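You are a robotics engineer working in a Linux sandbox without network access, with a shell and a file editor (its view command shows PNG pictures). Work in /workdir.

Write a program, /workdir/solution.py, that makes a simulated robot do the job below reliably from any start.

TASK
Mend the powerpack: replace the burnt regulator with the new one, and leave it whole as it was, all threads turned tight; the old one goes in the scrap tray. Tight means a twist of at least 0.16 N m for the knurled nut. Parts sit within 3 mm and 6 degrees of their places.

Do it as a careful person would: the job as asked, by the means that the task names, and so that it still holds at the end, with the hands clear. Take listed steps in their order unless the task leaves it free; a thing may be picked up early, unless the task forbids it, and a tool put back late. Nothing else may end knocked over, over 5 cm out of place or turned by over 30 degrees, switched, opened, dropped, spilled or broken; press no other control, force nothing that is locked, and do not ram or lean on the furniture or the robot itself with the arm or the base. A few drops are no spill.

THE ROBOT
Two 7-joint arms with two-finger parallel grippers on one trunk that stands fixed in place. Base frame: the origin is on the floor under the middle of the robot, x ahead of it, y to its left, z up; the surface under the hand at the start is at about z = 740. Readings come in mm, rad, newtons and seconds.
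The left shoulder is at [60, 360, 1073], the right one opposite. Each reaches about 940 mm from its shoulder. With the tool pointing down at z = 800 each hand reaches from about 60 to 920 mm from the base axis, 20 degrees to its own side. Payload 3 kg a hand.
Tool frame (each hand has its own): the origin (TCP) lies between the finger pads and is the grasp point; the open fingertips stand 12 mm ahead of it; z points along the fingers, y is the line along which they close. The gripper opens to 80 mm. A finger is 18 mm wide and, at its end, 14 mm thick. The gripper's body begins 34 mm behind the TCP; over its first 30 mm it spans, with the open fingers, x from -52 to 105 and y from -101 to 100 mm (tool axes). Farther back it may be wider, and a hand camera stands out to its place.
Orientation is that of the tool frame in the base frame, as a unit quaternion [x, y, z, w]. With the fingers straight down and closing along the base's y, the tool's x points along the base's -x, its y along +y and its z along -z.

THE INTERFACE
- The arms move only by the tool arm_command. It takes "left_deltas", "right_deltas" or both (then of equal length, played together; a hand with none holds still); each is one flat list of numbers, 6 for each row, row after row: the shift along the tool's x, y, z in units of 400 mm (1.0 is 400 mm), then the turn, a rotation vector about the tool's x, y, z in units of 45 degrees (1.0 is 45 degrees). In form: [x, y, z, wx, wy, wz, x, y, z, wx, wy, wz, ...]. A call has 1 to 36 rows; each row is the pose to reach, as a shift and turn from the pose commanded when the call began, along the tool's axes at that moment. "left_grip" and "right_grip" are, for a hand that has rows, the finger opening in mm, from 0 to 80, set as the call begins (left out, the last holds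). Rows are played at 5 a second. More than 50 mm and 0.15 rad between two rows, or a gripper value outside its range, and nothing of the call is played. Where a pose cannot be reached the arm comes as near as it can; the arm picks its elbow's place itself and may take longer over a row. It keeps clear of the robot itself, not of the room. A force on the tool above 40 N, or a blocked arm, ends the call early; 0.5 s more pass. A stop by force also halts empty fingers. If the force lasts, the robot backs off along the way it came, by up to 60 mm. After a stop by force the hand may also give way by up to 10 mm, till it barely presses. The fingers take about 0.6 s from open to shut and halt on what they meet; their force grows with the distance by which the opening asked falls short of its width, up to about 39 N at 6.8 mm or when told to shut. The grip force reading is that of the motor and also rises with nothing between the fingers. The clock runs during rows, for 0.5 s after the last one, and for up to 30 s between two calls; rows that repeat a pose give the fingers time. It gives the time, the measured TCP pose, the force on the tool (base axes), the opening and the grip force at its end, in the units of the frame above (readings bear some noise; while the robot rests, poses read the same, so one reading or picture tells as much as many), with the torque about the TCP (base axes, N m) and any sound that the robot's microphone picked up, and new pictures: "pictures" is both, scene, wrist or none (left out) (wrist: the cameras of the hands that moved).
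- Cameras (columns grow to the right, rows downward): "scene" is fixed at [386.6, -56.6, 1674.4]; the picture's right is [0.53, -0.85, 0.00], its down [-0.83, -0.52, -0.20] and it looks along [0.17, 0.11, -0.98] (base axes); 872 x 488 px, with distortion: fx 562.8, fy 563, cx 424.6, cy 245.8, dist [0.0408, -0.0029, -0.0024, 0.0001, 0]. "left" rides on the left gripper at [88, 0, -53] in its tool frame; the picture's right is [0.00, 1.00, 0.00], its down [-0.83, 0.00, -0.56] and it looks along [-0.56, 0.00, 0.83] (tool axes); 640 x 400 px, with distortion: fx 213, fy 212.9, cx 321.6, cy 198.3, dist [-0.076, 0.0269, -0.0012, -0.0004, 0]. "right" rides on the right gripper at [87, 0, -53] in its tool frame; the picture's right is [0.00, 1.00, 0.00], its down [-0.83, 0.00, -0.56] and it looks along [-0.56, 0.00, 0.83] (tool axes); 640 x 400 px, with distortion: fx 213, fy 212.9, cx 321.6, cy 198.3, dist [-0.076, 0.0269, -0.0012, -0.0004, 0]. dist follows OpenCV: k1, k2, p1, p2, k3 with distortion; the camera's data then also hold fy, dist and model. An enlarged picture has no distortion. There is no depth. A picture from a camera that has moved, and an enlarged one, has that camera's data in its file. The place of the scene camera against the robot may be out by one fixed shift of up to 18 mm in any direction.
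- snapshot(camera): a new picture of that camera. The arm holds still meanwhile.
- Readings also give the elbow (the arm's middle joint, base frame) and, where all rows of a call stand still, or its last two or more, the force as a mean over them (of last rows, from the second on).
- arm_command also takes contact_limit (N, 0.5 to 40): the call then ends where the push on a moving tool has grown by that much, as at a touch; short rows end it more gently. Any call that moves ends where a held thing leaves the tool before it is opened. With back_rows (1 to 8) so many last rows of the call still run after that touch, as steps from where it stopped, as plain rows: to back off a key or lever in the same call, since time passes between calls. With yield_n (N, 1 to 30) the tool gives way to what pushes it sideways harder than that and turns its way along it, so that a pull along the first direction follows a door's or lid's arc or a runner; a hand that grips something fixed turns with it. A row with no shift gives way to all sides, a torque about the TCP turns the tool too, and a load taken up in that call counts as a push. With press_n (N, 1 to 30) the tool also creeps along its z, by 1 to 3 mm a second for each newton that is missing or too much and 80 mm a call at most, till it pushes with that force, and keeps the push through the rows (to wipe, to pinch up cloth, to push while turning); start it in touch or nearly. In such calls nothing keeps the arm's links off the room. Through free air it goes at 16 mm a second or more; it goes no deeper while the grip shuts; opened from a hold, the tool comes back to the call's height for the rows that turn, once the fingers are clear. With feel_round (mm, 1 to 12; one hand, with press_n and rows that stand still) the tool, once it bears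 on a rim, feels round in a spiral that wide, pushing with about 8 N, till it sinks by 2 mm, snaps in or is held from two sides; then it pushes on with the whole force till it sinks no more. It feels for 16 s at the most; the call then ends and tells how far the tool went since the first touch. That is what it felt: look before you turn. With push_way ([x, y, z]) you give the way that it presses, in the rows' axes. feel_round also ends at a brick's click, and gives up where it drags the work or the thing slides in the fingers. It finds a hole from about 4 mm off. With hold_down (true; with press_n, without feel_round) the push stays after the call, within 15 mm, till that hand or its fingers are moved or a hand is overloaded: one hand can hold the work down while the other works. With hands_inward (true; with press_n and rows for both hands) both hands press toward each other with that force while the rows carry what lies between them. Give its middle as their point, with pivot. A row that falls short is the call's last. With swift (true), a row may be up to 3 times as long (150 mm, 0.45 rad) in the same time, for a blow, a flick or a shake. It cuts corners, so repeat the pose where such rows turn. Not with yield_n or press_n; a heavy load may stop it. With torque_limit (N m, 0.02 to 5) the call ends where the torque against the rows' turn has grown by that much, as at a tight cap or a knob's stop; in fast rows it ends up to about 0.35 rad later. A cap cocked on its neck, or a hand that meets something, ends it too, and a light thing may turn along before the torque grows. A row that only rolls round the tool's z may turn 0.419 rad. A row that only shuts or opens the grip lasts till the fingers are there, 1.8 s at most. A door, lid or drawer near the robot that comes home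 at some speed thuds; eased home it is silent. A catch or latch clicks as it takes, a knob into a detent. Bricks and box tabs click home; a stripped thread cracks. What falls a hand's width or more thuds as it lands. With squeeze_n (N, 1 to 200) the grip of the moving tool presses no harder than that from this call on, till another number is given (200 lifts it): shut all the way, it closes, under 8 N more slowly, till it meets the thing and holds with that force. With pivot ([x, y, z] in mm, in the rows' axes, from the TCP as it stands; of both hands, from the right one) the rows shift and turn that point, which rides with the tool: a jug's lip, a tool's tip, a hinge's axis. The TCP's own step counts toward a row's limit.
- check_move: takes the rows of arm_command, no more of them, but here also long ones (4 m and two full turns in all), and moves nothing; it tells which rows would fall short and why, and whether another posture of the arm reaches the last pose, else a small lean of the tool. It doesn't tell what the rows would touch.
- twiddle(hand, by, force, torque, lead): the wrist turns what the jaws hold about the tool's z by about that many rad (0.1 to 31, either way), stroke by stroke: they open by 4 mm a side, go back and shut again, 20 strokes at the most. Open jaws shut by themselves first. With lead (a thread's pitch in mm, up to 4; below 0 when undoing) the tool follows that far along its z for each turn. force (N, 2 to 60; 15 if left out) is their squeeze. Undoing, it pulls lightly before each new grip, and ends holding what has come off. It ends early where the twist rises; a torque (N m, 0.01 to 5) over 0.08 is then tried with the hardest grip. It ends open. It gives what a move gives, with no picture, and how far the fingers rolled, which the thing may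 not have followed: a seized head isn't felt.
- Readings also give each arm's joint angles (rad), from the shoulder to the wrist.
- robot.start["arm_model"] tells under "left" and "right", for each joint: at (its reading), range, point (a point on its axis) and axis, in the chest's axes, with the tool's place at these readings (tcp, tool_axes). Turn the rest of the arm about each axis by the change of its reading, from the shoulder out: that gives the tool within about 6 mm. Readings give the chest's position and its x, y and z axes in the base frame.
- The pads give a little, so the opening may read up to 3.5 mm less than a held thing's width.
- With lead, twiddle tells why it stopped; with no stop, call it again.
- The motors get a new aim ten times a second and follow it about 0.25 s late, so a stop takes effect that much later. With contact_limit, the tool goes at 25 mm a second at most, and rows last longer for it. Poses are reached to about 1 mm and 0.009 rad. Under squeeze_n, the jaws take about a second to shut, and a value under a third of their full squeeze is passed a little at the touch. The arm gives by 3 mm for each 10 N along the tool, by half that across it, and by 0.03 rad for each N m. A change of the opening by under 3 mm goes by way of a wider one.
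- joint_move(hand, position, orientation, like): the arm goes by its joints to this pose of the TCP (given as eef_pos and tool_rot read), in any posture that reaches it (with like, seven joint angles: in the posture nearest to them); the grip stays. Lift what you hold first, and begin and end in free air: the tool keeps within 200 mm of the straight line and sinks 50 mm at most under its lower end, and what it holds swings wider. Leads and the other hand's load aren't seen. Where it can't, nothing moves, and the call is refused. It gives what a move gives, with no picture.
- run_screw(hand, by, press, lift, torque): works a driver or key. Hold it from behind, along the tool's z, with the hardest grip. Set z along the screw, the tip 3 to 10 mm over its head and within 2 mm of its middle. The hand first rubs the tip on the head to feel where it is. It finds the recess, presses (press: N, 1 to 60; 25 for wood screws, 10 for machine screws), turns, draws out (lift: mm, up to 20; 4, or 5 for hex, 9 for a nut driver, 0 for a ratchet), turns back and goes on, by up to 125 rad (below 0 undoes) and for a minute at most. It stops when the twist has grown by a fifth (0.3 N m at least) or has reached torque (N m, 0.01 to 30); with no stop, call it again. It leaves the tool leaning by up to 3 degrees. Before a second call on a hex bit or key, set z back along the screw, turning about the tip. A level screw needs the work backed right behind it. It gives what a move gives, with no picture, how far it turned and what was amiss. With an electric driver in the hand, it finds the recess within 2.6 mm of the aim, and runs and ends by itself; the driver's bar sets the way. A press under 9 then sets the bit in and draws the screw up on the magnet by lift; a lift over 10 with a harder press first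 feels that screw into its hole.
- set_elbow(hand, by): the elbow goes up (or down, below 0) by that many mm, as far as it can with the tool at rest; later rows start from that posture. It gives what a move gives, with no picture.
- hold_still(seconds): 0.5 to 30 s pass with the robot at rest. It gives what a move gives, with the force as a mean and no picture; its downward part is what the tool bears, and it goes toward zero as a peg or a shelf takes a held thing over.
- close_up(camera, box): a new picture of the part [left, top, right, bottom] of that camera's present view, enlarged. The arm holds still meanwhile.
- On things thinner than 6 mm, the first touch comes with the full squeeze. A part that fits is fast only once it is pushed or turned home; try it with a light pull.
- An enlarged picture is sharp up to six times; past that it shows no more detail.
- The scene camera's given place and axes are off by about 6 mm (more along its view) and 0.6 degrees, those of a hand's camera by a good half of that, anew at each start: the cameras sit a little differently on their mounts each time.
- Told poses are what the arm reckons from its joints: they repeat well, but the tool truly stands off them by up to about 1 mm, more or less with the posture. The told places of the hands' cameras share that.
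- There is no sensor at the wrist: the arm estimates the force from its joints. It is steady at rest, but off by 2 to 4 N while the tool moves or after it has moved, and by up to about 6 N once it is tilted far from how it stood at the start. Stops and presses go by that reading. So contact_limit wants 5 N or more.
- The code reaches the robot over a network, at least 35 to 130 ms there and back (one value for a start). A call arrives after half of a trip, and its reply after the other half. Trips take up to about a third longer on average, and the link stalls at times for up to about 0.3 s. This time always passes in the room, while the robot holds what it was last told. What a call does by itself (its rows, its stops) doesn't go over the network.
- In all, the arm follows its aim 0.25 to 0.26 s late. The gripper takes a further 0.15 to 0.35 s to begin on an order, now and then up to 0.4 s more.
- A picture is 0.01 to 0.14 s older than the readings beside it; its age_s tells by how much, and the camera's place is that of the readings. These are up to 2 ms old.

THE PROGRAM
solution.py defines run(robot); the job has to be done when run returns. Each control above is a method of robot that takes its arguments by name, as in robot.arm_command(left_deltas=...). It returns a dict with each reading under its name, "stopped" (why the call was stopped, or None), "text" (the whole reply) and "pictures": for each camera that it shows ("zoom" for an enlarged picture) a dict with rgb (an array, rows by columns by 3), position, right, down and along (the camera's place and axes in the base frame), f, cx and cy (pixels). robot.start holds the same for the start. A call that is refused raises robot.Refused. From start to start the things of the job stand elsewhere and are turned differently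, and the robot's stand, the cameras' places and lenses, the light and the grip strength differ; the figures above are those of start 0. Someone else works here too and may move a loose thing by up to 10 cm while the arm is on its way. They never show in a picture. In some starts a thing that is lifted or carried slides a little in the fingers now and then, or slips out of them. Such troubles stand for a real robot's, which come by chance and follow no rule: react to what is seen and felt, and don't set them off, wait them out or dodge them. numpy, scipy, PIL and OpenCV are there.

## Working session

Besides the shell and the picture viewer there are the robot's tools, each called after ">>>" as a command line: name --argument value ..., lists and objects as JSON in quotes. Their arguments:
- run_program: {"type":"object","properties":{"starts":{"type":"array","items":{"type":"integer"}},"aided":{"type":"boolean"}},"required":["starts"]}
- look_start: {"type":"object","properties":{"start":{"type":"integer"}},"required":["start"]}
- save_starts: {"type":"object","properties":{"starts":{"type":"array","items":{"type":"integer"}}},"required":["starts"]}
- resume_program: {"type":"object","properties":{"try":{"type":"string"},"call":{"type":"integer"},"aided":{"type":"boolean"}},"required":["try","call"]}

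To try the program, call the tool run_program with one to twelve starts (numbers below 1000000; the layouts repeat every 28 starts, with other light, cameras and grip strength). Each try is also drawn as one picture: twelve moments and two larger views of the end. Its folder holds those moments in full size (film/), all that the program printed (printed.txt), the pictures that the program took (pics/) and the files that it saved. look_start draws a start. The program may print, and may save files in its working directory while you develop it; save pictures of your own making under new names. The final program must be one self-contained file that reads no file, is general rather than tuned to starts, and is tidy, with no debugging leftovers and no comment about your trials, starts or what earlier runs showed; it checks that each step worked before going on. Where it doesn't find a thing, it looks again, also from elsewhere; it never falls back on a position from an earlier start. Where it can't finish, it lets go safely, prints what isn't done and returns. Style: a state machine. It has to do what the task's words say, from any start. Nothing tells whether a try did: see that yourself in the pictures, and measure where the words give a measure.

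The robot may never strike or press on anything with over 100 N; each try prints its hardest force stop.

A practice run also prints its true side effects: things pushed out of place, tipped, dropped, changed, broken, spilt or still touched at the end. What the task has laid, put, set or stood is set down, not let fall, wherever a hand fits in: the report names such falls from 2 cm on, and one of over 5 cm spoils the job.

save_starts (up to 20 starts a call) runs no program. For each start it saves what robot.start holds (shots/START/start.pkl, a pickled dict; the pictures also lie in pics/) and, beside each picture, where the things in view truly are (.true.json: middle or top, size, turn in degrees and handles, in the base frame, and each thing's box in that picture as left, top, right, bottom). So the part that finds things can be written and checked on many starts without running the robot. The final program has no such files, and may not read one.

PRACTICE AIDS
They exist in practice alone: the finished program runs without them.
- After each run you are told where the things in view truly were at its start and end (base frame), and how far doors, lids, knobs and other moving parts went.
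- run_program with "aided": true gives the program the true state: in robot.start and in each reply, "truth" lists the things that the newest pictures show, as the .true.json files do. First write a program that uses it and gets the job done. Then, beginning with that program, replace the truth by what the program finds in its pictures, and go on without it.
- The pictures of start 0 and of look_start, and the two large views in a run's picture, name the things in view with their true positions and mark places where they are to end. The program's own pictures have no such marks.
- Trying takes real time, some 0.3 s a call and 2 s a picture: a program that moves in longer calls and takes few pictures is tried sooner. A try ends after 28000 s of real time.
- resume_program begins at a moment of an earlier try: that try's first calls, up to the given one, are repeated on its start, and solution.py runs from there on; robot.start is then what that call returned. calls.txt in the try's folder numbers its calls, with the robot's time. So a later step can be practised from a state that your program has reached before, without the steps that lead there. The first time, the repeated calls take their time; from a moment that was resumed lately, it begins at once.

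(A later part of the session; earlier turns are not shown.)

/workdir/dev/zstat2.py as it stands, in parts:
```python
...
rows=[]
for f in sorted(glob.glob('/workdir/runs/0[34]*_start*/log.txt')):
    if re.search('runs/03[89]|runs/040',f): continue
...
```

```bash
cd /workdir && cat dev/src/50_plan.py
```

```text
# ---------------------------------------------------------------- planning

RELAY_COST = 12.0       # what it is worth to spare laying a thing down on its way
BRUSH_COST = 100.0      # and to spare a grasp in which a finger may brush something
TOPPLED = 30 * DEG      # a part that leans more has to be set upright first
MOST_LEAN = 51 * DEG    # of a hand that does so
WIDEST = 80             # opening of the fingers
NUT_OPENING = 32        # narrow enough for the fingers to pass the cover's vent
LONGEST_SHIFT = 42.0    # how far the pack may be moved to make room for the hand


@dataclass
class Grasp:
    arm: Arm
    hold: np.ndarray    # the tool's pose in the thing's frame, once the fingers are shut
    width: float        # of the thing between the shut fingers
    opening: int = NUT_OPENING
    skew: float = 0.0   # how far the fingers turn the thing as they shut
    lean: float = 0.0   # how far the tool leans about the line that they shut along
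    cost: float = 0.0

    @property
    def openings(self):
        """The fingers need room both where they come down and where they shut."""
        return self.opening, round(self.width)

    def tool(self, pose):
        """Where the open hand goes to take a thing at this pose."""
        return spun(pose @ self.hold, self.skew)


@dataclass
class Plan:
    grasp: Grasp = None
    goal: np.ndarray = None
    cost: float = math.inf
    relay: bool = False


@dataclass
class Strokes:
    arm: Arm = None
    first: float = 0.0  # the tool's heading where an undoing stroke begins
    last: float = 0.0   # and where it ends
    cost: float = math.inf


def is_upright(grasp):
    """Whether a grasp leans little enough for work on the pack."""
    return abs(grasp.lean) < 11 * DEG


class Scene:
    """What is known of the table and its things, and how the arms can get at them."""

    def __init__(self, arms):
        self.arms, self.table = arms, None
        self.base, self.cover, self.nut = make_base(), make_cover(), make_nut()
        self.sink, self.tray = make_sink(), make_tray()
        self.old = make_regulator("burnt regulator", BROWN, LIGHTER, DARKER, DARKER)
        self.new = make_regulator("new regulator", BLUE, MORE_RED, -MORE_BLUE, BLUER)
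        self.things = [self.base, self.old, self.new, self.sink, self.cover, self.nut, self.tray]
        for thing in (self.old, self.sink, self.cover, self.nut):
            thing.seated = True
        self.undone = 0.0       # the turns by which the nut is undone
        self.tried = []         # the held thing, wherever it could not be set down

    def seat_of(self, thing):
        raised = PITCH * np.clip(self.undone, 0, THREAD_TURNS) if thing is self.nut else 0
        return shifted(self.base.pose @ make_pose(thing.seat), UP * raised)

    def anchor(self):
        """The part that shows where the pack stands."""
        return self.cover if self.cover.seated else self.base

    def grip_of_pack(self):
        """What the pack is carried by: its nut or, when open, the transformer on its base."""
        return self.nut if self.nut.seated else self.base

    def note(self, thing, pose):
        """Keep where a thing is; the pack takes its seated parts along."""
        if thing is self.anchor():
            self.base.pose, self.base.lost = levelled(pose, TABLE_Z), False
            for part in self.things:
                if part.seated:
                    part.pose, part.lost = self.seat_of(part), False
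        thing.pose, thing.lost = pose, False

    def others(self, thing):
        """The things to keep clear of, each where it was last seen, unless it has fallen since."""
        return [other for other in self.things
                if other.name != thing.name and other.pose is not None and not (other.lost and other.fallen)]

    def heights(self, thing):
        """Over the table, the heights at which a thing's foot may be."""
        if thing.seated:
            return [thing.seat[2]]
        return [0, thing.seat[2], thing.seat[2] + thing.entry] if thing.fallen else [0]

    def on_seat(self, thing):
        miss = offset(self.seat_of(thing), thing.pose)
        return np.linalg.norm(miss[:3]) < 2.5 and np.linalg.norm(miss[3:]) < 4 * DEG

    def in_tray(self, thing):
        corners = carry(inverse(self.tray.pose) @ thing.pose, thing.corners())
        return bool(np.all(np.abs(corners[:, :2]) < (66, 51)) and corners[:, 2].min() < 14)

    def on_table(self, thing):
        return not thing.fallen and thing.pose[2, 3] < TABLE_Z + 2

    def settle(self, thing):
        """Judge whether a fallen thing has come to rest on its seat, or level on something."""
        if thing is self.nut and apart(thing.pose, self.seat_of(thing)) < 8:
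            raised = thing.pose[2, 3] - TABLE_Z - thing.seat[2]
            self.undone = float(np.clip(raised / PITCH, 0, THREAD_TURNS))
            thing.seated, thing.fallen = True, False
        elif thing.seat and self.on_seat(thing):
            thing.seated, thing.fallen = True, False
        elif tilt_of(thing.pose) < (8 if thing.round else 3) * DEG:
            underside, floor = carry(thing.pose, thing.underside() * 0.7), TABLE_Z
            for other in self.others(thing):
                x, y, _ = carry(inverse(other.pose), underside).T
                for at_x, at_y, length, width, top in other.blocks:
                    if np.any((np.abs(x - at_x) < length / 2) & (np.abs(y - at_y) < width / 2)):
                        floor = max(floor, other.pose[2, 3] + top)
            if abs(thing.pose[2, 3] - floor) < 6:
                yaw = yaw_of(self.base.pose if thing.round else thing.pose)
                thing.pose, thing.fallen = flat_pose(*thing.pose[:2, 3], floor, yaw), False

    def wall_cost(self, points):
        wall = self.table.to_wall(points).min()
        return math.inf if wall < 4 else (max(18 - wall, 0) / 3) ** 2

    def tightness(self, points, thing):
        """A cost that grows as the points near the wall or other things, and is infinite if they touch."""
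        gap = min(room(points, self.others(thing)), HEIGHT_WORTH * (points[:, 2].min() - TABLE_Z))
        return math.inf if gap < 0 else self.wall_cost(points) + max(6 - gap, 0) + BRUSH_COST * (gap < 1.5)

    def effort(self, arm, tool, openings, thing):
        """The cost of a tool pose for the arm, and for the hand at the worst of these openings."""
        strain = float(arm.strain(tool))
        if strain == math.inf:
            return strain
        return strain + max(self.tightness(arm.hull(tool, opening), thing) for opening in openings)

    @lru_cache
    def grasps(self, thing):
        """Ways to hold a thing from above: turned, skewed to its sides or leaning."""
        x, z, length, width = thing.handle
        own = replace(thing, pose=np.eye(4))
        turns, skews = (range(0, 360, 15), [0]) if thing.round else (range(0, 360, 90), range(-30, 31, 15))
        found = []
        for turn, skew, lean in product(turns, skews, (0, -10, 10, -20, 20, -30, 30)):
            dip = 9 * math.sin(abs(lean) * DEG) - 12 * (1 - math.cos(lean * DEG))
            hold = tool_down((x, 0, z + dip), turn * DEG) @ make_pose(turn=(0, lean * DEG, 0))
            lengthwise = turn % 180 == 90 and not thing.round
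            between, beside = (length, width) if lengthwise else (width, length)
            opening = round(between * math.cos(skew * DEG) + beside * math.sin(abs(skew) * DEG) + 9)
            cost = 0.4 * abs(lean) + abs(skew) + 7 * lengthwise + (turn != 0) * abs(x) / 25
            found += [Grasp(arm, hold, between, opening, skew * DEG, lean * DEG, cost) for arm in self.arms
                      if room(arm.hull(spun(hold, skew * DEG), opening), [own]) > 1.5]
        return found

    def table_spots(self, thing, reserved=()):
        """Poses on the table for a thing, with costs that keep it handy and out of the way."""
        places = self.table.grid(16).reshape(-1, 3)
        yaws = yaw_of(thing.pose) + np.arange(0, 360, 15) * DEG
        poses = poses_at(places, [flat_pose(0, 0, 0, yaw) for yaw in yaws])
        length, width, height = thing.size
        points = carry_all(poses, box_points(spaced(length / 2, 30), spaced(width / 2, 30), [0]))
        rim = self.table.to_rim(points).min(1)
        costs = np.where(rim > 25, (np.maximum(70 - rim, 0) / 20) ** 2, np.inf)
        costs += (np.maximum(125 - self.table.to_wall(poses[:, :3, 3]), 0) / 20) ** 2
        costs += np.linalg.norm(poses[:, :2, 3] - thing.pose[:2, 3], axis=1) / 100
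        for other in (*self.others(thing), *self.tried, *reserved):
            if not other.seated:
                gap = room(points, [replace(other, blocks=[(0, 0, *other.size)])])
                wanted = 85 if (height > 50) != (other.size[2] > 50) else 50
                costs += np.where(gap > 18, (np.maximum(wanted - gap, 0) / 15) ** 2, np.inf)
        return poses[np.isfinite(costs)], costs[np.isfinite(costs)]

    def nut_spots(self, nut):
        """Table spots that leave the best one to the cover, which is harder to place."""
        plan = self.plan(self.cover, self.table_spots(self.cover), is_upright)
        return self.table_spots(nut, [replace(self.cover, pose=plan.goal, seated=False)])

    def tray_spots(self, thing):
        """Poses in the tray, level or tipped towards a shoulder so that a hand reaches further."""
        places = carry(self.tray.pose, box_points(spaced(36, 9), spaced(21, 7), [4]))
        poses, costs = [], []
        for arm, lean in [(self.arms[0], 0), *product(self.arms, (8, 16, 24))]:
            axis = np.cross(UP, arm.shoulder - self.tray.pose[:3, 3])
            tipped = make_pose(turn=axis / np.linalg.norm(axis) * lean * DEG)
            some = poses_at(places, [tipped @ spun(self.tray.pose, turn * DEG) for turn in range(0, 360, 15)])
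            corners = carry(inverse(self.tray.pose), carry_all(some, thing.corners()))
            some[:, 2, 3] += 4 - corners[..., 2].min(1)
            spare = np.min((62, 47) - np.abs(corners[..., :2]), (1, 2))
            poses.append(some[spare > 7])
            costs.append(0.15 * lean + (np.maximum(28 - spare[spare > 7], 0) / 10) ** 2)
        return np.vstack(poses), np.concatenate(costs)

    def seat_spots(self, thing):
        turns = range(0, 360, 15) if thing.round else [0]
        return np.array([spun(self.seat_of(thing), turn * DEG) for turn in turns]), np.zeros(len(turns))

    def takes(self, thing):
        """The grasps that can take a thing where it lies, with what that costs."""
        grasps = [replace(grasp, cost=grasp.cost + 3 * grasp.arm.parked
                          + self.effort(grasp.arm, grasp.tool(thing.pose), grasp.openings, thing))
                  for grasp in self.grasps(thing) if not (thing.seated and grasp.skew)]
        return [grasp for grasp in grasps if grasp.cost < math.inf]

    def cheapest(self, thing, grasps, goals, costs, extra=lambda k: 0):
        """The best pair of a grasp and a goal; extra gives a further cost of the k-th goal."""
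        best = Plan()
        for grasp in sorted(grasps, key=lambda grasp: grasp.cost):
            if grasp.cost + costs.min(initial=np.inf) >= best.cost:
                break
            tools = goals @ grasp.hold
            totals = grasp.cost + costs + grasp.arm.strain(tools)
            for k in np.argsort(totals)[:400]:
                if totals[k] >= best.cost:
                    break
                total = totals[k] + self.tightness(grasp.arm.hull(tools[k], grasp.width + 9), thing)
                if total < best.cost and total + extra(k) < best.cost:
                    best = Plan(grasp, goals[k], total + extra(k))
        return best

    def resting_place(self, arm, spots):
        """The best of the spots for what the arm holds."""
        grasp = Grasp(arm, inverse(arm.held), arm.width)
        goal = self.cheapest(arm.load, [grasp], *spots).goal
        if goal is None:
            raise Setback(f"there is no place for the {arm.load.name}")
        return goal

    def relay(self, thing, takes, seconds):
        """How to lay a thing down where one of the second grasps can take it up again."""
        stops, costs = self.table_spots(thing)
        onward = np.array([grasp.cost + grasp.arm.strain(stops @ grasp.hold) for grasp in seconds])

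        @lru_cache(None)
        def cramped(k):
            grasp = seconds[np.argmin(onward[:, k])]
            return self.tightness(grasp.arm.hull(stops[k] @ grasp.hold, grasp.opening), thing)

        costs += onward.min(0, initial=np.inf) + RELAY_COST
        return replace(self.cheapest(thing, takes, stops, costs, cramped), relay=True)

    def plan(self, thing, spots, suits):
        """How to bring a thing to one of the spots by a grasp that suits, or else to a handier place."""
        takes = [grasp for grasp in self.takes(thing) if is_upright(grasp) or not thing.seated]
        best = self.cheapest(thing, filter(suits, takes), *spots)
        if best.cost >= RELAY_COST:
            seconds = [replace(grasp, cost=self.cheapest(thing, [grasp], *spots).cost)
                       for grasp in self.grasps(thing) if is_upright(grasp) and not grasp.skew and suits(grasp)]
            best = min(best, self.relay(thing, takes, seconds), key=lambda plan: plan.cost)
        if best.grasp is None:
            raise Setback(f"no hand can move the {thing.name} from where it lies")
        return best

    @staticmethod
    def tips(thing, top, grasps):
        """Grasps, each with a turn, that tip a toppled part whose top points that way towards upright."""
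        ways = []
        for grasp, angle in product((grasp for grasp in grasps if not grasp.skew), np.arange(-80, 81, 5) * DEG):
            turn = make_pose(turn=grasp.hold[:3, 1] * angle)
            turn = shifted(turn, UP * (1 - carry(turn, thing.edges.at)[:, 2].min()))
            # Once past its balance it falls the rest of the way, and most easily about its longest side.
            left = math.acos(np.clip(turn[2, :3] @ top, -1, 1))
            balance = math.atan2(sum(thing.size[:2]) - grasp.width, thing.size[2])
            gains = left < 25 * DEG or (abs(angle) > balance + 4 * DEG and math.cos(left) > top[2] + 0.2)
            hand = grasp.arm.hull(grasp.hold, grasp.opening)
            if (gains and abs(grasp.lean + angle) < MOST_LEAN
                    and hand[:, 2].min() > 0 and carry(turn, hand)[:, 2].min() > 1):
                ways.append((replace(grasp, cost=grasp.cost + 2 * max(left / DEG, 25) - grasp.width), turn))
        return sorted(ways, key=lambda way: way[0].cost)

    def tipping(self, thing, top):
        """How to tip a toppled part towards upright, or else to lay it where that can be done."""
        takes, (spots, costs), best = self.takes(thing), self.table_spots(thing), Plan()
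        for grasp, turn in self.tips(thing, top, takes):
            if grasp.cost + costs.min(initial=np.inf) < best.cost:
                best = min(best, self.cheapest(thing, [grasp], spots @ turn, costs), key=lambda plan: plan.cost)
        if best.grasp is None:
            best = self.relay(thing, takes, [grasp for grasp, _ in self.tips(thing, top, self.grasps(thing))])
        if best.grasp is None:
            raise Setback(f"no hand can turn the {thing.name} over where it lies")
        return best

    def strokes(self):
        """The best way to turn the nut."""
        place = carry(self.seat_of(self.nut), (0, 0, self.nut.handle[1]))
        best = Strokes()
        for arm in self.arms:
            x, y, _ = arm.shoulder - place
            yaws = math.atan2(y, x) + np.arange(*arm.rolls, 5 * DEG)
            costs = [self.effort(arm, tool_down(place, yaw), [NUT_OPENING], self.nut) for yaw in yaws]
            for first, steps in product(range(len(yaws)), range(6, 32)):
                cost = max(costs[first:first + steps + 1]) + 200 / steps + 2 * arm.parked
                if first + steps < len(yaws) and cost < best.cost:
                    best = Strokes(arm, yaws[first], yaws[first + steps], cost)
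        return best

    def handiness(self):
        """What the hardest work on the pack costs where it stands: the regulator and the nut."""
        swap = min(grasp.arm.strain(tool) + self.wall_cost(grasp.arm.hull(tool, grasp.opening))
                   for grasp in self.grasps(self.old) if grasp.cost < 2
                   for tool in [grasp.tool(self.seat_of(self.old))])
        return swap + self.strokes().cost

    def best_place(self, places, cost, most):
        """Of these poses of the pack, each with a price, the best one that it can be moved to; or None."""
        anchor, now, best = self.anchor(), self.base.pose, None
        stood, loose = anchor.pose, [thing for thing in self.others(self.base) if not thing.seated]
        for pose, price in places:
            way = carry_all(np.array(path(now, pose, 15)), self.base.underside())
            gaps = room(way, loose)
            if price < most and gaps.min() > 1 and gaps[-1] > 8 and self.table.to_rim(way[-1]).min() > 8:
                self.note(anchor, pose @ inverse(now) @ stood)
                total = price + cost()
                if total < most:
                    most, best = total, pose
        self.note(anchor, stood)
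        return best

    def roomier_place(self, home):
        """A pose of the pack near its home that lets the hands in, or None if it stands well enough."""
        most, off_wall = self.handiness() - 8, yaw_of(self.table.pose) - math.pi / 2
        places = [(shifted(spun(home, spin * DEG), heading(off_wall + turn * DEG) * by), (by + abs(spin)) / 10)
                  for turn, by, spin in product(range(-75, 76, 25), (14, 28, LONGEST_SHIFT), (0, -15, 15))]
        return self.best_place(places, self.handiness, most) if most >= 16 else None

    def place_off(self, part):
        """A pose of the pack that lets a hand get at a part beside it."""
        def cost():
            takes = self.takes(part)
            return min(grasp.cost for grasp in takes) + self.handiness() if takes else math.inf

        places = [(shifted(self.base.pose, heading(turn * DEG) * by), by / 4)
                  for by, turn in product(range(30, 181, 30), range(0, 360, 20))]
        goal = self.best_place(places, cost, math.inf)
        if goal is None:
            raise Setback(f"no room can be made round the {part.name}")
        return goal

    def pack_grasp(self, goal):
        """The grasp by which the pack is best moved to this pose."""
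        grip = self.grip_of_pack()

        def cost(grasp):
            tool = goal @ inverse(self.base.pose) @ grip.pose @ grasp.hold
            return grasp.cost + grasp.arm.strain(tool) + self.wall_cost(grasp.arm.hull(tool, grasp.opening))

        grasp = min((grasp for grasp in self.takes(grip) if not grasp.skew), key=cost, default=None)
        if grasp is None or cost(grasp) == math.inf:
            raise Setback("no hand can move the pack from where it stands")
        return grasp

    def lookout(self, arm, along):
        """A tool pose high over the table, that share of the way from its middle to its end."""
        place = carry(self.table.pose, (along * self.table.half[0], -80, 240))
        x, y, _ = arm.shoulder - place
        return arm.drawn_in(tool_down(place, math.atan2(y, x)), WRIST_EASY - 30)

    def vantage(self, thing):
        """An arm and its tool pose for a close and clear view of the thing."""
        middle = carry(thing.pose, thing.middle)

        def cost(view):
            arm, tool = view
            sight = np.linspace(middle, (tool @ arm.mount)[:3, 3], 12)[1:]
            return (arm.strain(tool) + 3 * arm.parked + max(15 - room(sight, self.others(thing)), 0)
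                    + math.dist(tool[:2, 3], middle[:2]) / 5)

        views = [(arm, self.table.off_wall(tool, arm.hull(tool, WIDEST), 18))
                 for arm in self.arms for turn in range(0, 360, 20)
                 for tool in [arm.drawn_in(tool_down(middle + UP * 95, turn * DEG), WRIST_EASY)]]
        view = min(views, key=cost)
        if cost(view) == math.inf:
            raise Setback(f"the {thing.name} lies out of reach")
        return view
```

```bash
cd /workdir && for b in 037 038 039 040 041 042 044 048; do echo -n "$b: runs $(ls -d runs/${b}_* 2>/dev/null | wc -l) feelers: "; grep -l "lower \(new regulator\|heat sink\|cover\) height [12][0-9]\." runs/${b}_*/log.txt 2>/dev/null | sed 's|runs/||; s|/log.txt||' | tr '\n' ' '; echo; done; grep -n "STOP" runs/048_start679856/log.txt | grep -v "torque grew" | cut -c1-260; grep "glance\|load\|lower\|====" runs/048_start679856/log.txt | cut -c1-200
```

```text
037: runs 1 feelers: 
038: runs 4 feelers: 
039: runs 4 feelers: 
040: runs 4 feelers: 040_start2 
041: runs 12 feelers: 041_start273 
042: runs 12 feelers: 
044: runs 2 feelers: 
048: runs 12 feelers: 048_start112 048_start679856 
26:  25.1 #22   r 12 {'contact_limit': 10} [734.0 -81.1 818.1] yaw 137 F [-0.9 0.9 -11.8] Tz 0.07 gap 23.0 39.6 J[0.4 0.8 0.0 1.5 -0.3 0.8 1.4] E[329 -247 1220]  STOP stopped in row 12 (right hand): the force on the tool changed by as much as was asked; the 
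137: 156.0 #117   r 8 {'contact_limit': 6} [580.0 29.1 752.3] yaw -142 F [0.0 0.2 -0.9] Tz 0.07 gap 23.0 22.2 J[0.3 0.8 0.4 1.8 -0.5 0.6 0.3] E[327 -251 1225]  STOP stopped in row 8 (right hand): the force on the tool changed by as much as was asked; the  
160: 181.1 #137   r 8 {'contact_limit': 6} [547.5 -143.1 804.9] yaw 137 F [-0.4 0.6 -0.8] Tz 0.05 gap 39.4 39.1 J[0.2 0.4 0.2 2.3 -0.2 0.5 1.4] E[263 -307 1323]  STOP stopped in row 8 (right hand): the force on the tool changed by as much as was asked; the  
184: 206.4 #158   r 8 {'contact_limit': 6} [501.3 -4.8 757.8] yaw -133 F [-0.6 -1.0 -0.2] Tz 0.05 gap 37.4 23.6 J[0.2 0.7 0.4 2.1 -0.6 0.5 0.3] E[303 -271 1272]  STOP stopped in row 8 (right hand): the force on the tool changed by as much as was asked; the  
207: 231.5 #178   r 8 {'contact_limit': 6} [625.6 120.0 755.7] yaw -133 F [-1.0 1.0 0.1] Tz -0.03 gap 33.1 22.8 J[0.4 1.1 0.4 1.3 -0.5 0.9 0.1] E[335 -202 1150]  STOP stopped in row 8 (right hand): the force on the tool changed by as much as was asked; the  
232: 264.9 #201   l 8 {'contact_limit': 6} [809.1 146.2 766.7] yaw 135 F [0.3 -1.7 -0.8] Tz 0.08 gap 33.1 22.7 J[0.0 1.1 0.4 1.2 -0.5 0.8 -0.3] E[378 321 1138]  STOP stopped in row 8 (left hand): the force on the tool changed by as much as was asked; the c 
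254: 290.1 #220   l 8 {'contact_limit': 6} [670.7 74.3 758.3] yaw -152 F [-1.0 -1.3 -1.3] Tz 0.07 gap 33.1 23.2 J[0.3 0.9 0.2 1.7 -0.2 0.7 1.1] E[338 271 1220]  STOP stopped in row 8 (left hand): the force on the tool changed by as much as was asked; the c 
280: 321.3 #244   r 22 {'contact_limit': 9} [694.2 -125.1 800.1] yaw -133 F [-2.1 -0.5 0.2] Tz -0.02 gap 33.5 21.9 J[0.2 0.8 0.2 1.7 -0.2 0.7 -0.4] E[329 -288 1244]  STOP stopped in row 7 (right hand): the force on the tool changed by as much as was asked; the
285: 324.6 #248   r 22 {'contact_limit': 9} [696.2 -123.6 801.1] yaw -133 F [-0.7 -0.2 -1.6] Tz 0.00 gap 33.5 21.5 J[0.2 0.8 0.2 1.7 -0.2 0.7 -0.4] E[329 -287 1244]  STOP stopped in row 8 (right hand): the force on the tool changed by as much as was asked; the
290: 330.6 #252   r 22 {'contact_limit': 9} [692.9 -125.2 776.1] yaw -133 F [0.0 1.7 0.8] Tz 0.00 gap 33.5 21.4 J[0.2 0.8 0.2 1.7 -0.2 0.7 -0.4] E[336 -287 1232]  STOP stopped in row 21 (right hand): the force on the tool changed by as much as was asked; the 
341: 384.8 #297   r 14 {'contact_limit': 9} [693.3 -125.9 816.3] yaw -133 F [-1.6 0.4 2.9] Tz 0.07 gap 39.4 39.4 J[0.2 0.7 0.1 1.7 -0.2 0.7 -0.4] E[322 -286 1254]  STOP stopped in row 14 (right hand): the force on the tool changed by as much as was asked; the 
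367: 409.1 #320   r 11 {'contact_limit': 9} [733.1 -82.0 825.6] yaw -107 F [0.8 1.3 -0.2] Tz -0.10 gap 22.6 23.3 J[0.2 0.9 0.2 1.4 -0.2 0.8 -0.8] E[343 -284 1216]  STOP stopped in row 9 (right hand): the force on the tool passed its limit at 40 N (the reading 
508: 591.4 #440   r 12 {'contact_limit': 10} [763.5 -110.5 819.0] yaw 123 F [-0.1 0.6 -12.2] Tz 0.10 gap 23.0 38.2 J[0.6 0.9 -0.3 1.3 0.1 0.9 1.4] E[326 -215 1195]  STOP stopped in row 12 (right hand): the force on the tool changed by as much as was asked; the
   0.0 #0 ===== SURVEY turns 0.00 real 0
   0.0 #5 glance cover share 1.00/132  m79 step [1.1 1.6 1.3] 2.0 ERR [1.1 -1.6 1.3] yaw 0.2 tilt 0.1/0  
   0.0 #6 glance new regulator share 1.00/67  m40 step [3.0 -0.4 0.4] 177.8 ERR [1.1 -0.8 0.4] yaw 0.0 tilt 0.2/0  
   0.0 #7 glance scrap tray share 0.55/44  m6 step [-3.0 1.7 -0.1] -0.3 ERR [2.3 -0.2 -0.1] yaw -0.1 tilt 0.1/0  
   0.0 #8 glance scrap tray share 0.00/10 NONE m-inf step [0.0 0.0 0.0] 0.0 ERR [-15.8 -10.5 0.0] yaw 0.2 tilt 0.0/0  
   0.0 #9 glance scrap tray share 0.00/44 NONE m-inf step [0.0 0.0 0.0] 0.0 ERR [51.8 44.9 0.0] yaw 0.2 tilt 0.0/0  
   0.0 #10 glance scrap tray share 0.11/44 NONE m-13 step [1.4 -1.4 0.0] 7.0 ERR [-44.0 -46.0 0.0] yaw 179.8 tilt 0.0/0  
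   0.0 #10 ===== MAKE_ROOM turns 0.00 real 16
  12.5 #14 glance cover share 1.00/140  m84 step [-2.3 2.5 -3.7] 0.0 ERR [-1.2 0.9 -2.5] yaw 0.2 tilt 0.3/0  
  12.5 #15 glance knurled nut share 0.87/46  m22 step [1.0 -1.1 0.2] 0.0 ERR [-0.5 0.2 -0.1] yaw 0.0 tilt 0.0/0  REL [-0.20 1.48 0.24 0.02 0.01 -0.00]
  14.2 #17 glance knurled nut share 0.74/46  m16 step [-0.5 -0.3 0.1] -0.0 ERR [-1.1 -0.2 -0.0] yaw 0.0 tilt 0.0/0  REL [0.42 1.47 0.29 0.00 -0.02 -0.00]
  29.7 #26 glance cover share 0.99/140  m82 step [-0.0 -1.6 0.6] -0.2 ERR [-1.3 -0.3 0.6] yaw -0.3 tilt 0.4/0  
  29.7 #26 ===== UNDO_NUT turns 0.00 real 54
  31.2 #28 glance cover share 1.00/140  m84 step [0.0 0.1 -0.6] -0.1 ERR [-1.3 -0.2 -0.6] yaw -0.3 tilt 0.5/0  
  31.2 #29 glance knurled nut share 0.89/46  m23 step [0.5 0.3 0.2] 0.0 ERR [-1.3 0.2 -0.1] yaw 0.0 tilt 0.0/0  REL [-0.59 0.16 0.23 0.01 0.00 0.00]
  33.1 #31 glance knurled nut share 0.87/47  m22 step [0.4 -0.3 -0.1] 0.0 ERR [-0.9 -0.1 -0.1] yaw 0.0 tilt 0.0/0  REL [-0.62 0.65 0.17 -0.01 0.00 0.00]
 145.8 #111 load knurled nut share 0.75/40 step [0.1 0.1 -0.2] [0.1 -0.2 -0.0] ERR [-1.0 -1.2 0.8] yaw 0.0 tilt 0.2/0
 149.0 #114 load knurled nut share 0.72/39 step [-0.0 0.0 0.0] [0.0 0.0 -0.0] ERR [-0.8 -0.6 0.7] yaw 0.0 tilt 0.2/0
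 153.5 #116 load knurled nut share 0.74/39 step [0.0 -0.0 -0.0] [-0.0 0.0 0.0] ERR [-1.4 -0.4 0.5] yaw 0.0 tilt 0.0/0
 156.0 #117 lower knurled nut height 0.6 off [-0.5 -0.1 0.6 -0.0 -0.1 -0.2]
 159.8 #121 glance knurled nut share 0.89/46  m22 step [1.0 0.9 0.1] -0.0 ERR [-0.4 -0.3 0.1] yaw 0.0 tilt 0.0/0  
 159.8 #121 ===== LIFT_COVER turns 6.00 real 383
 162.1 #123 glance cover share 1.00/144  m86 step [1.2 -1.0 -0.4] -0.0 ERR [-1.1 -1.2 -0.4] yaw -0.3 tilt 0.6/0  
 163.6 #125 glance cover share 1.00/132  m79 step [-0.1 0.4 0.0] 0.0 ERR [-1.2 -0.8 0.0] yaw -0.3 tilt 0.6/0  
 169.8 #130 load cover share 0.97/108 step [1.7 -0.1 -0.6] [-0.0 -0.4 -0.1] ERR [-0.9 -0.9 1.3] yaw -0.3 tilt 0.8/0
 174.1 #134 load cover share 0.97/105 step [-0.2 -0.1 0.0] [-0.2 0.1 0.0] ERR [-0.9 -0.9 1.6] yaw -0.4 tilt 0.5/1
 178.7 #136 load cover share 1.00/105 step [-0.1 0.1 0.1] [0.1 0.0 -0.0] ERR [-1.2 -0.6 2.7] yaw -0.4 tilt 0.3/1
 181.1 #137 lower cover height 1.7 off [-0.3 -0.3 1.8 0.2 0.1 -0.1]
 184.7 #141 glance cover share 1.00/144  m86 step [-0.8 1.2 0.4] -0.0 ERR [-1.4 0.3 0.4] yaw -0.3 tilt 0.5/0  
 184.7 #141 ===== LIFT_SINK turns 6.00 real 422
 188.6 #144 glance powerpack base share 0.87/122  m57 step [-0.2 -0.5 -0.3] -0.1 ERR [-0.4 -1.2 -0.3] yaw -0.4 tilt 0.3/0  
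 188.6 #145 glance heat sink share 0.94/124  m67 step [0.3 0.1 0.7] 0.1 ERR [-0.5 -0.3 0.7] yaw -0.3 tilt 0.1/0  REL [-0.12 0.07 0.45 0.15 0.18 0.11]
 190.5 #147 glance heat sink share 0.91/124  m63 step [0.5 0.2 -0.2] 0.0 ERR [-0.0 -0.1 0.5] yaw -0.3 tilt 0.3/0  REL [-0.60 0.30 0.27 0.04 0.06 0.13]
 196.3 #152 load heat sink share 0.83/104 step [0.3 0.1 0.0] [0.1 -0.1 0.1] ERR [-0.5 -0.2 0.4] yaw -0.3 tilt 0.4/0
 199.3 #155 load heat sink share 0.82/105 step [-0.1 0.0 0.0] [0.0 -0.0 -0.0] ERR [-0.4 0.1 1.9] yaw -0.4 tilt 0.2/0
 204.0 #157 load heat sink share 0.81/105 step [0.0 -0.0 0.0] [-0.1 0.0 0.0] ERR [-0.2 -0.4 0.8] yaw -0.4 tilt 0.3/0
 206.4 #158 lower heat sink height 0.9 off [-0.9 0.0 0.9 0.1 0.0 -0.1]
 210.4 #162 glance heat sink share 0.99/124  m70 step [0.4 0.3 0.7] -0.2 ERR [-0.1 -0.2 0.7] yaw -0.5 tilt 0.1/0  
 210.4 #162 ===== SCRAP_OLD turns 6.00 real 466
 212.9 #164 glance powerpack base share 0.89/122  m60 step [0.9 -0.2 1.0] 0.1 ERR [0.4 -1.4 1.0] yaw -0.3 tilt 0.4/0  
 212.9 #165 glance burnt regulator share 0.77/75  m27 step [-0.4 0.1 -0.1] -0.0 ERR [-0.3 -0.5 -0.1] yaw -0.4 tilt 0.1/0  REL [0.32 -0.35 -0.45 0.07 0.24 -0.04]
 214.6 #167 glance burnt regulator share 0.76/75  m26 step [0.0 -0.0 -0.0] -0.0 ERR [-0.3 -0.5 -0.2] yaw -0.4 tilt 0.2/0  REL [0.32 -0.34 -0.48 0.05 0.14 -0.06]
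 221.1 #172 load burnt regulator share 0.98/61 step [0.3 0.2 0.1] [0.3 -0.3 -0.1] ERR [-0.3 -0.5 0.2] yaw -0.3 tilt 0.9/0
 224.2 #175 load burnt regulator share 1.00/61 step [0.1 0.0 -0.0] [0.0 -0.0 0.0] ERR [-0.8 -0.7 0.5] yaw -0.4 tilt 0.0/1
 228.8 #177 load burnt regulator share 1.00/61 step [0.0 -0.0 -0.0] [-0.0 -0.0 0.0] ERR [-0.4 -0.3 -0.2] yaw -0.5 tilt 0.1/1
 231.5 #178 lower burnt regulator height -0.2 off [-1.0 0.4 -0.2 0.0 -0.0 -0.0]
 235.3 #182 glance burnt regulator share 0.93/75  m40 step [-0.5 -0.2 -0.3] -0.2 ERR [-1.0 -0.8 -0.3] yaw -0.6 tilt 0.2/0  
 245.7 #187 glance burnt regulator share 0.95/75  m40 step [2.2 0.4 0.9] 0.1 ERR [1.2 -0.4 0.5] yaw -0.5 tilt 0.1/0  
 247.5 #189 glance burnt regulator share 0.99/75  m43 step [-0.4 0.3 0.1] 0.1 ERR [0.8 -0.1 0.7] yaw -0.4 tilt 0.1/0  
 253.4 #194 load burnt regulator share 0.93/60 step [0.9 0.1 -0.5] [0.0 -0.1 0.2] ERR [-0.2 -0.5 1.0] yaw -0.3 tilt 0.1/0
 256.7 #196 glance scrap tray share 0.76/41  m11 step [-2.7 0.3 0.8] 0.1 ERR [-0.4 0.1 0.7] yaw 0.0 tilt 0.0/0 load 
 257.7 #198 load burnt regulator share 0.98/60 step [0.0 -0.0 -0.0] [-0.1 0.0 0.0] ERR [1.1 -0.3 5.2] yaw -0.1 tilt 8.0/8
 262.1 #200 load burnt regulator share 0.95/60 step [-0.1 0.0 0.0] [0.1 0.1 -0.1] ERR [1.2 -0.6 5.0] yaw -0.1 tilt 8.1/8
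 264.9 #201 lower burnt regulator height 0.3 off [-0.2 -0.0 0.3 -0.1 0.1 0.1]
 268.7 #205 glance burnt regulator share 0.83/75  m30 step [-0.7 0.1 0.1] 0.1 ERR [0.2 -0.5 0.8] yaw -0.2 tilt 0.1/0  
 268.7 #206 glance scrap tray share 0.73/44  m14 step [0.8 -0.6 0.1] -0.1 ERR [0.4 -0.5 0.8] yaw -0.1 tilt 0.0/0  
 268.7 #206 ===== FIT_NEW turns 6.00 real 550
 271.4 #208 glance new regulator share 1.00/75  m45 step [-0.5 0.1 0.5] 0.1 ERR [0.6 -0.8 0.8] yaw 0.1 tilt 0.2/0  
 273.3 #210 glance new regulator share 1.00/75  m45 step [-0.2 0.4 -0.3] -0.0 ERR [0.4 -0.4 0.5] yaw 0.1 tilt 0.1/0  
 279.1 #215 load new regulator share 1.00/60 step [-0.1 0.2 -0.6] [0.1 0.3 0.2] ERR [0.9 -1.0 0.8] yaw -0.1 tilt 0.2/0
 283.0 #217 load new regulator share 1.00/60 step [0.1 -0.0 -0.1] [0.0 -0.1 0.0] ERR [0.0 -0.3 1.2] yaw -0.1 tilt 0.1/0
 287.6 #219 load new regulator share 1.00/60 step [0.1 0.0 -0.0] [0.1 -0.1 0.0] ERR [-0.1 -0.4 0.5] yaw 0.5 tilt 0.0/0
 290.1 #220 lower new regulator height 1.0 off [-0.6 0.4 1.0 -0.0 -0.0 0.4]
 293.9 #224 glance new regulator share 1.00/75  m45 step [0.2 -0.1 0.6] -0.2 ERR [1.0 -0.7 0.6] yaw -0.2 tilt 0.1/0  
 303.4 #228 glance powerpack base share 0.90/122  m61 step [-0.2 0.7 -1.1] 0.0 ERR [0.2 -0.7 -1.1] yaw -0.3 tilt 0.5/0  
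 306.1 #231 glance new regulator share 1.00/75  m45 step [-2.1 0.1 -0.2] -0.1 ERR [-1.1 -0.6 0.4] yaw -0.2 tilt 0.1/0  
 307.9 #233 glance new regulator share 1.00/75  m45 step [0.7 -0.5 0.2] -0.1 ERR [-0.4 -1.1 0.6] yaw -0.3 tilt 0.4/0  
 313.8 #238 load new regulator share 1.00/61 step [0.1 0.1 -0.5] [0.1 -0.2 -0.1] ERR [-0.2 -0.1 0.5] yaw -0.3 tilt 0.6/0
 315.9 #240 load new regulator share 1.00/61 step [0.1 -0.0 -0.0] [-0.0 -0.1 0.0] ERR [-0.3 -0.2 1.2] yaw -0.3 tilt 0.6/0
 315.9 #241 glance powerpack base share 0.98/46  m27 step [-2.0 -2.2 0.4] 0.0 ERR [-1.9 -2.9 0.4] yaw -0.3 tilt 0.5/0 load 
 319.0 #243 load new regulator share 1.00/61 step [-0.0 -0.0 0.0] [-0.0 0.0 -0.0] ERR [-0.8 -0.2 1.6] yaw -0.4 tilt 0.5/0
 321.3 #244 lower new regulator height 24.5 off [0.5 0.2 24.5 0.1 -0.0 -0.1]
 321.3 #245 load new regulator share 1.00/61 step [-0.0 -0.0 0.0] [-0.0 0.0 -0.0] ERR [-1.1 -0.2 0.9] yaw -0.4 tilt 0.5/0
 322.3 #247 load new regulator share 1.00/61 step [-0.0 -0.0 0.0] [-0.0 -0.0 -0.0] ERR [-0.9 -0.1 0.6] yaw -0.5 tilt 0.5/0
 324.6 #248 lower new regulator height 25.5 off [-1.0 0.6 25.6 0.1 -0.0 -0.0]
 324.6 #249 load new regulator share 1.00/61 step [0.0 -0.0 -0.0] [-0.0 -0.2 -0.0] ERR [-0.1 -0.8 1.0] yaw -0.4 tilt 0.7/0
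 325.6 #251 load new regulator share 1.00/61 step [-0.0 -0.0 -0.0] [-0.0 0.0 -0.0] ERR [-0.2 -0.8 1.3] yaw -0.4 tilt 0.7/0
 330.6 #252 lower new regulator height 0.6 off [0.3 -0.8 0.6 -0.2 0.1 0.5]
 330.6 #253 load new regulator share 0.82/61 step [0.0 -0.0 -0.0] [-0.2 -0.1 -0.0] ERR [-0.4 -0.3 1.0] yaw 0.1 tilt 0.5/0
 334.4 #257 glance new regulator share 0.88/75  m35 step [-1.2 -1.0 1.1] 0.4 ERR [-0.2 -0.9 1.5] yaw 0.1 tilt 0.5/0  REL [1.53 -0.16 1.06 0.05 -0.03 0.39]
 334.4 #257 ===== FIT_SINK turns 6.00 real 718
 336.2 #259 glance powerpack base share 0.89/122  m60 step [-0.9 -0.9 0.3] 0.0 ERR [-0.7 -1.6 0.3] yaw -0.3 tilt 0.5/0  
 339.1 #262 glance heat sink share 0.98/124  m70 step [-0.1 -0.2 0.2] 0.1 ERR [-0.2 -0.4 0.8] yaw -0.4 tilt 0.2/0  
 340.9 #264 glance heat sink share 0.90/124  m55 step [0.4 0.4 -0.0] -0.1 ERR [0.2 0.0 0.8] yaw -0.5 tilt 0.4/0  
 346.8 #269 load heat sink share 0.82/106 step [1.2 0.1 -0.2] [-0.1 -0.1 -0.3] ERR [0.2 -0.7 0.7] yaw -0.6 tilt 0.5/0
 349.2 #271 load heat sink share 0.88/106 step [0.1 -0.0 -0.1] [0.0 -0.0 -0.0] ERR [-0.3 0.5 1.0] yaw -0.5 tilt 0.4/0
 349.2 #272 glance powerpack base share 0.98/46  m26 step [0.3 0.3 0.0] -0.0 ERR [-0.3 -1.3 0.0] yaw -0.3 tilt 0.5/0 load 
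 352.7 #274 load heat sink share 0.99/106 step [-0.0 0.0 0.0] [-0.0 0.0 0.0] ERR [-0.5 -0.5 0.8] yaw -0.1 tilt 0.6/0
 355.9 #275 lower heat sink height 0.3 off [-0.8 0.2 0.3 0.1 0.0 0.2]
 355.9 #276 load heat sink share 0.94/106 step [0.1 0.0 -0.0] [0.1 0.1 -0.0] ERR [-0.1 -0.2 0.7] yaw -0.1 tilt 0.4/0
 360.4 #280 glance heat sink share 0.90/124  m60 step [0.4 0.2 0.5] 0.2 ERR [-0.3 -0.5 1.0] yaw -0.1 tilt 0.5/0  REL [-0.43 0.18 0.55 -0.08 0.02 0.16]
 360.4 #280 ===== FIT_COVER turns 6.00 real 791
 361.9 #282 glance powerpack base share 0.89/122  m59 step [0.1 -0.1 0.2] -0.0 ERR [-0.6 -1.7 0.2] yaw -0.3 tilt 0.5/0  
 365.6 #285 glance cover share 1.00/144  m86 step [0.4 0.0 0.3] 0.1 ERR [-1.1 0.3 0.7] yaw -0.2 tilt 0.5/0  
 367.2 #287 glance cover share 1.00/130  m78 step [0.0 -0.4 0.1] -0.1 ERR [-1.0 -0.1 0.7] yaw -0.3 tilt 0.6/0  
 373.4 #292 load cover share 0.97/104 step [0.0 0.5 -0.9] [0.4 0.1 0.1] ERR [-0.8 -0.0 1.7] yaw -0.3 tilt 0.4/1
 376.8 #294 load cover share 0.96/104 step [-0.1 0.1 0.0] [0.1 0.0 -0.0] ERR [-1.2 -0.2 0.7] yaw 0.0 tilt 0.6/0
 380.9 #296 load cover share 0.97/104 step [-0.0 0.0 0.0] [0.0 -0.0 -0.0] ERR [-0.6 -1.3 0.5] yaw -0.1 tilt 0.6/0
 384.8 #297 lower cover height 0.6 off [-0.6 -0.0 0.6 0.1 -0.1 0.1]
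 384.8 #298 load cover share 0.96/104 step [0.1 -0.0 0.0] [0.0 -0.1 -0.0] ERR [-1.1 -1.3 0.5] yaw -0.2 tilt 0.7/0
 388.6 #302 glance cover share 1.00/144  m86 step [-0.2 0.4 0.4] 0.0 ERR [-0.7 -1.3 0.4] yaw -0.3 tilt 0.5/0  REL [-0.11 -0.43 0.43 0.04 0.05 0.02]
 388.6 #302 ===== START_NUT turns 6.00 real 860
 390.4 #304 glance cover share 1.00/140  m84 step [-1.2 0.3 0.4] 0.0 ERR [-1.9 -1.0 0.8] yaw -0.2 tilt 0.6/0  
 393.3 #307 glance knurled nut share 0.93/46  m23 step [-0.7 -1.2 0.1] 0.0 ERR [-1.0 -1.5 0.2] yaw 0.0 tilt 0.0/0  
 395.1 #309 glance knurled nut share 0.91/47  m24 step [0.7 0.9 -0.2] -0.0 ERR [-0.4 -0.5 -0.0] yaw 0.0 tilt 0.0/0  
 401.1 #314 load knurled nut share 0.80/41 step [0.2 0.1 0.3] [0.1 -0.9 0.0] ERR [-0.4 -0.4 -0.7] yaw 0.0 tilt 1.1/0
 403.1 #316 load knurled nut share 0.71/41 step [0.1 0.0 -0.0] [-0.0 -0.5 -0.0] ERR [-0.2 0.2 0.2] yaw 0.0 tilt 0.7/1
 403.1 #317 glance cover share 1.00/139  m83 step [0.9 -0.6 0.0] -0.0 ERR [-1.0 -1.6 0.0] yaw -0.3 tilt 0.5/0 load 
 406.6 #319 load knurled nut share 0.85/41 step [0.0 0.0 -0.0] [0.0 -0.4 -0.0] ERR [-0.6 -0.6 -0.5] yaw 0.0 tilt 0.4/1
 409.1 #320 lower knurled nut height 2.2 off [-0.4 0.4 2.2 0.1 0.4 -0.0]
 409.1 #321 load knurled nut share 0.67/39 step [0.2 -0.1 0.2] [-0.2 -0.8 0.0] ERR [-0.9 -0.9 0.6] yaw 0.0 tilt 0.4/1
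 410.3 #323 load knurled nut share 0.67/39 step [0.0 0.0 0.0] [-0.0 -0.1 0.0] ERR [-0.8 -1.0 0.1] yaw 0.0 tilt 0.5/1
 413.2 #324 lower knurled nut height 0.3 off [0.2 0.1 0.3 0.1 -0.1 -0.0]
 413.2 #325 load knurled nut share 0.69/39 step [0.1 0.1 0.2] [0.0 -0.3 -0.0] ERR [-0.8 -0.5 -0.2] yaw 0.0 tilt 0.4/0
 423.5 #331 ===== TIGHTEN_NUT turns 5.57 real 971
 430.9 #336 glance cover share 1.00/140  m84 step [2.0 0.7 -0.1] -0.2 ERR [0.1 -0.3 -0.1] yaw -0.4 tilt 0.4/0  
 430.9 #337 glance knurled nut share 0.91/46  m23 step [-0.1 0.2 0.1] -0.0 ERR [0.5 -0.1 -0.6] yaw 0.0 tilt 0.0/0  REL [-0.05 -0.19 0.12 -0.01 -0.00 -0.00]
 432.6 #339 glance knurled nut share 0.96/47  m26 step [-0.3 0.4 -0.4] -0.0 ERR [0.3 0.3 -1.0] yaw 0.0 tilt 0.1/0  REL [-0.13 -0.62 -0.24 0.04 -0.04 0.00]
 571.7 #427 ===== PUT_BACK turns 0.00 real 1321
 578.2 #432 glance cover share 0.97/140  m80 step [-1.6 1.9 0.0] -0.3 ERR [-1.5 0.6 0.0] yaw 0.3 tilt 0.5/0  
 578.2 #433 glance knurled nut share 0.93/46  m25 step [0.7 -1.0 -0.0] -0.0 ERR [-1.2 -0.4 -0.3] yaw 0.0 tilt 0.0/0  REL [0.26 1.17 -0.03 -0.00 -0.00 -0.00]
 579.8 #435 glance knurled nut share 0.76/46  m17 step [-0.2 0.6 0.2] 0.0 ERR [-1.4 0.3 -0.2] yaw 0.0 tilt 0.0/0  REL [-0.08 0.61 0.15 -0.03 -0.03 -0.00]
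 595.8 #444 glance cover share 0.99/140  m83 step [-0.0 -0.5 -0.1] 0.0 ERR [-1.5 0.9 -0.1] yaw -0.4 tilt 0.4/0  
 595.8 #444 ===== WITHDRAW turns 0.00 real 1362
```

```bash
cd /workdir && cat > dev/relstat.py <<'E'
import re,glob,sys,numpy as np
np.set_printoptions(suppress=True,precision=2,linewidth=200)
for pat in sys.argv[1:]:
    R={}; D={}; Z={}
    for f in sorted(glob.glob('/workdir/runs/%s_start*/log.txt'%pat)):
        st=''; anchor=None
        for l in open(f):
            m=re.search(r'===== (\w+)',l)
            if m: st=m.group(1)
            m=re.search(r'glance (.*?) share (\S+)/.*REL \[(\S+) (\S+) (\S+)',l)
            if m and float(m.group(2))>.6: R.setdefault((st,m.group(1)),[]).append([float(m.group(i)) for i in(3,4,5)])
            m=re.search(r'glance (powerpack base|cover) share (\S+)/.*ERR \[(\S+) (\S+) (\S+)\].*/0 +$',l.rstrip('\n'))
            if m and st.startswith('FIT') and m.group(1)!='cover': anchor=np.array([float(m.group(i)) for i in(3,4,5)]); Z.setdefault('base',[]).append(anchor)
            m=re.search(r'load (.*?) share (\S+)/.*ERR \[(\S+) (\S+) (\S+)\]',l)
            if m: last=np.array([float(m.group(i)) for i in(3,4,5)])
            m=re.search(r'lower (.*?) height (\S+)',l)
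            if m and st.startswith('FIT') and anchor is not None and 'RELAY' not in l and abs(float(m.group(2)))<30:
                D.setdefault(m.group(1),[]).append(np.r_[last-anchor,float(m.group(2))]); anchor=None
    print('###',pat)
    for k,v in R.items():
        v=np.array(v); print('  REL',k,len(v),'mean',v.mean(0),'rms',np.sqrt((v**2).mean(0)))
    for k,v in D.items():
        v=np.array(v); print('  held-anchor',k,len(v),'mean',v.mean(0),'rms',np.sqrt((v**2).mean(0)))
    for k,v in Z.items():
        v=np.array(v); print('  base ERR',len(v),'mean',v.mean(0),'std',v.std(0))
E
python3 dev/relstat.py '04[12]' 048; grep "glance\|load\|lower\|====" runs/048_start112/log.txt | sed -n '/FIT_NEW/,/FIT_SINK/p' | cut -c1-200
```

```text
### 04[12]
  REL ('UNDO_NUT', 'knurled nut') 48 mean [-0.06  0.26  0.12] rms [0.3  0.5  0.15]
  REL ('LIFT_SINK', 'heat sink') 48 mean [-0.07  0.06  0.11] rms [0.38 0.29 0.29]
  REL ('SCRAP_OLD', 'burnt regulator') 51 mean [0.04 0.18 0.23] rms [0.42 0.47 0.31]
  REL ('FIT_NEW', 'new regulator') 23 mean [0.2  0.07 0.44] rms [0.35 0.32 0.54]
  REL ('FIT_SINK', 'heat sink') 23 mean [0.02 0.15 0.14] rms [0.34 0.34 0.3 ]
  REL ('FIT_COVER', 'cover') 23 mean [-0.31  0.06  0.21] rms [0.53 0.38 0.3 ]
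  REL ('TIGHTEN_NUT', 'knurled nut') 46 mean [-0.28 -0.17  0.15] rms [0.67 0.65 0.22]
  REL ('MAKE_ROOM', 'knurled nut') 12 mean [-0.6   0.13  0.11] rms [0.81 0.39 0.16]
  REL ('PUT_BACK', 'knurled nut') 16 mean [ 0.04 -0.13 -0.02] rms [0.49 0.48 0.18]
  held-anchor new regulator 24 mean [0.02 0.16 0.15 1.05] rms [0.68 0.86 0.5  4.76]
  held-anchor heat sink 23 mean [ 0.25 -0.01 -0.02  0.23] rms [0.63 1.04 0.51 1.64]
  held-anchor cover 23 mean [0.13 0.   0.85 0.38] rms [0.76 1.13 1.57 0.47]
  base ERR 77 mean [-0.01 -0.17 -0.06] std [0.62 0.91 0.37]
### 048
  REL ('UNDO_NUT', 'knurled nut') 22 mean [-0.04  0.06  0.13] rms [0.26 0.35 0.14]
  REL ('LIFT_SINK', 'heat sink') 22 mean [-0.2  -0.07  0.1 ] rms [0.35 0.26 0.28]
  REL ('SCRAP_OLD', 'burnt regulator') 22 mean [-0.01  0.1   0.11] rms [0.38 0.37 0.26]
  REL ('FIT_NEW', 'new regulator') 11 mean [0.35 0.24 0.4 ] rms [0.57 0.39 0.49]
  REL ('FIT_SINK', 'heat sink') 11 mean [0.03 0.22 0.16] rms [0.35 0.29 0.24]
  REL ('FIT_COVER', 'cover') 11 mean [-0.41  0.25  0.21] rms [0.57 0.53 0.3 ]
  REL ('TIGHTEN_NUT', 'knurled nut') 22 mean [-0.16 -0.21  0.02] rms [0.47 0.62 0.14]
  REL ('MAKE_ROOM', 'knurled nut') 4 mean [-0.06  0.85  0.12] rms [0.29 1.07 0.19]
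  REL ('PUT_BACK', 'knurled nut') 6 mean [-0.03  0.08 -0.05] rms [0.2  0.61 0.14]
  held-anchor new regulator 10 mean [-0.31  0.3   0.55  4.98] rms [ 0.71  0.56  0.93 10.89]
  held-anchor heat sink 11 mean [ 0.33  0.27  0.07 -0.05] rms [0.61 0.8  0.33 0.2 ]
  held-anchor cover 11 mean [-0.02  0.29  0.78  0.55] rms [0.41 0.5  0.91 0.57]
  base ERR 36 mean [-0.02 -0.27 -0.02] std [0.45 0.81 0.3 ]
 293.4 #244 ===== FIT_NEW turns 6.00 real 608
 298.6 #246 glance powerpack base share 0.90/122  m61 step [1.5 0.4 0.3] 0.1 ERR [0.8 0.1 0.3] yaw 0.5 tilt 0.1/0  
 301.9 #248 glance new regulator share 1.00/75  m45 step [-2.5 0.5 0.1] 0.1 ERR [-0.2 0.6 0.2] yaw 0.6 tilt 0.2/0  
 303.7 #250 glance new regulator share 1.00/75  m45 step [0.0 -0.5 0.1] 0.0 ERR [-0.2 0.1 0.3] yaw 0.6 tilt 0.3/0  
 309.6 #255 load new regulator share 1.00/61 step [0.5 -0.0 0.2] [0.1 -0.2 0.2] ERR [-0.5 -0.5 -0.3] yaw -0.3 tilt 0.3/0
 313.1 #257 load new regulator share 1.00/61 step [-0.0 0.0 0.0] [0.0 0.0 -0.0] ERR [-0.6 -0.7 -0.5] yaw 0.5 tilt 0.2/0
 313.1 #258 glance powerpack base share 0.92/122  m63 step [0.2 0.1 0.4] -0.0 ERR [1.0 0.2 0.4] yaw 0.5 tilt 0.3/0 load 
 316.3 #260 load new regulator share 1.00/61 step [-0.0 -0.0 0.0] [-0.0 0.0 0.0] ERR [-0.6 -0.0 0.3] yaw 0.6 tilt 0.1/0
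 318.7 #261 lower new regulator height 24.2 off [0.3 0.6 24.2 0.1 -0.1 0.0]
 318.7 #262 load new regulator share 1.00/61 step [0.0 -0.0 -0.0] [-0.0 -0.0 -0.0] ERR [-0.0 -0.6 0.2] yaw 0.6 tilt 0.1/0
 319.7 #264 load new regulator share 1.00/61 step [-0.0 -0.0 0.0] [-0.0 0.0 -0.0] ERR [-0.2 -0.6 -0.0] yaw 0.6 tilt 0.1/0
 321.9 #265 lower new regulator height 25.1 off [-1.0 0.3 25.1 -0.2 0.3 0.0]
 321.9 #266 load new regulator share 1.00/61 step [0.0 0.0 -0.0] [0.0 0.0 0.0] ERR [-0.0 -0.6 0.1] yaw 0.6 tilt 0.4/0
 322.9 #268 load new regulator share 1.00/61 step [0.0 0.0 -0.0] [-0.0 0.0 0.0] ERR [-0.0 -0.0 0.3] yaw 0.6 tilt 0.4/0
 328.1 #269 lower new regulator height 0.1 off [0.4 0.1 0.1 0.1 0.2 0.2]
 328.1 #270 load new regulator share 0.64/61 step [-0.0 -0.0 0.0] [0.0 -0.0 -0.0] ERR [-0.1 -0.5 0.1] yaw 0.7 tilt 0.2/0
 332.8 #274 glance new regulator share 0.85/75  m34 step [-0.4 -0.6 0.2] 0.2 ERR [0.7 -0.6 0.2] yaw 0.7 tilt 0.5/0  REL [0.58 0.44 0.19 0.16 0.46 0.17]
 332.8 #274 ===== FIT_SINK turns 6.00 real 679
```

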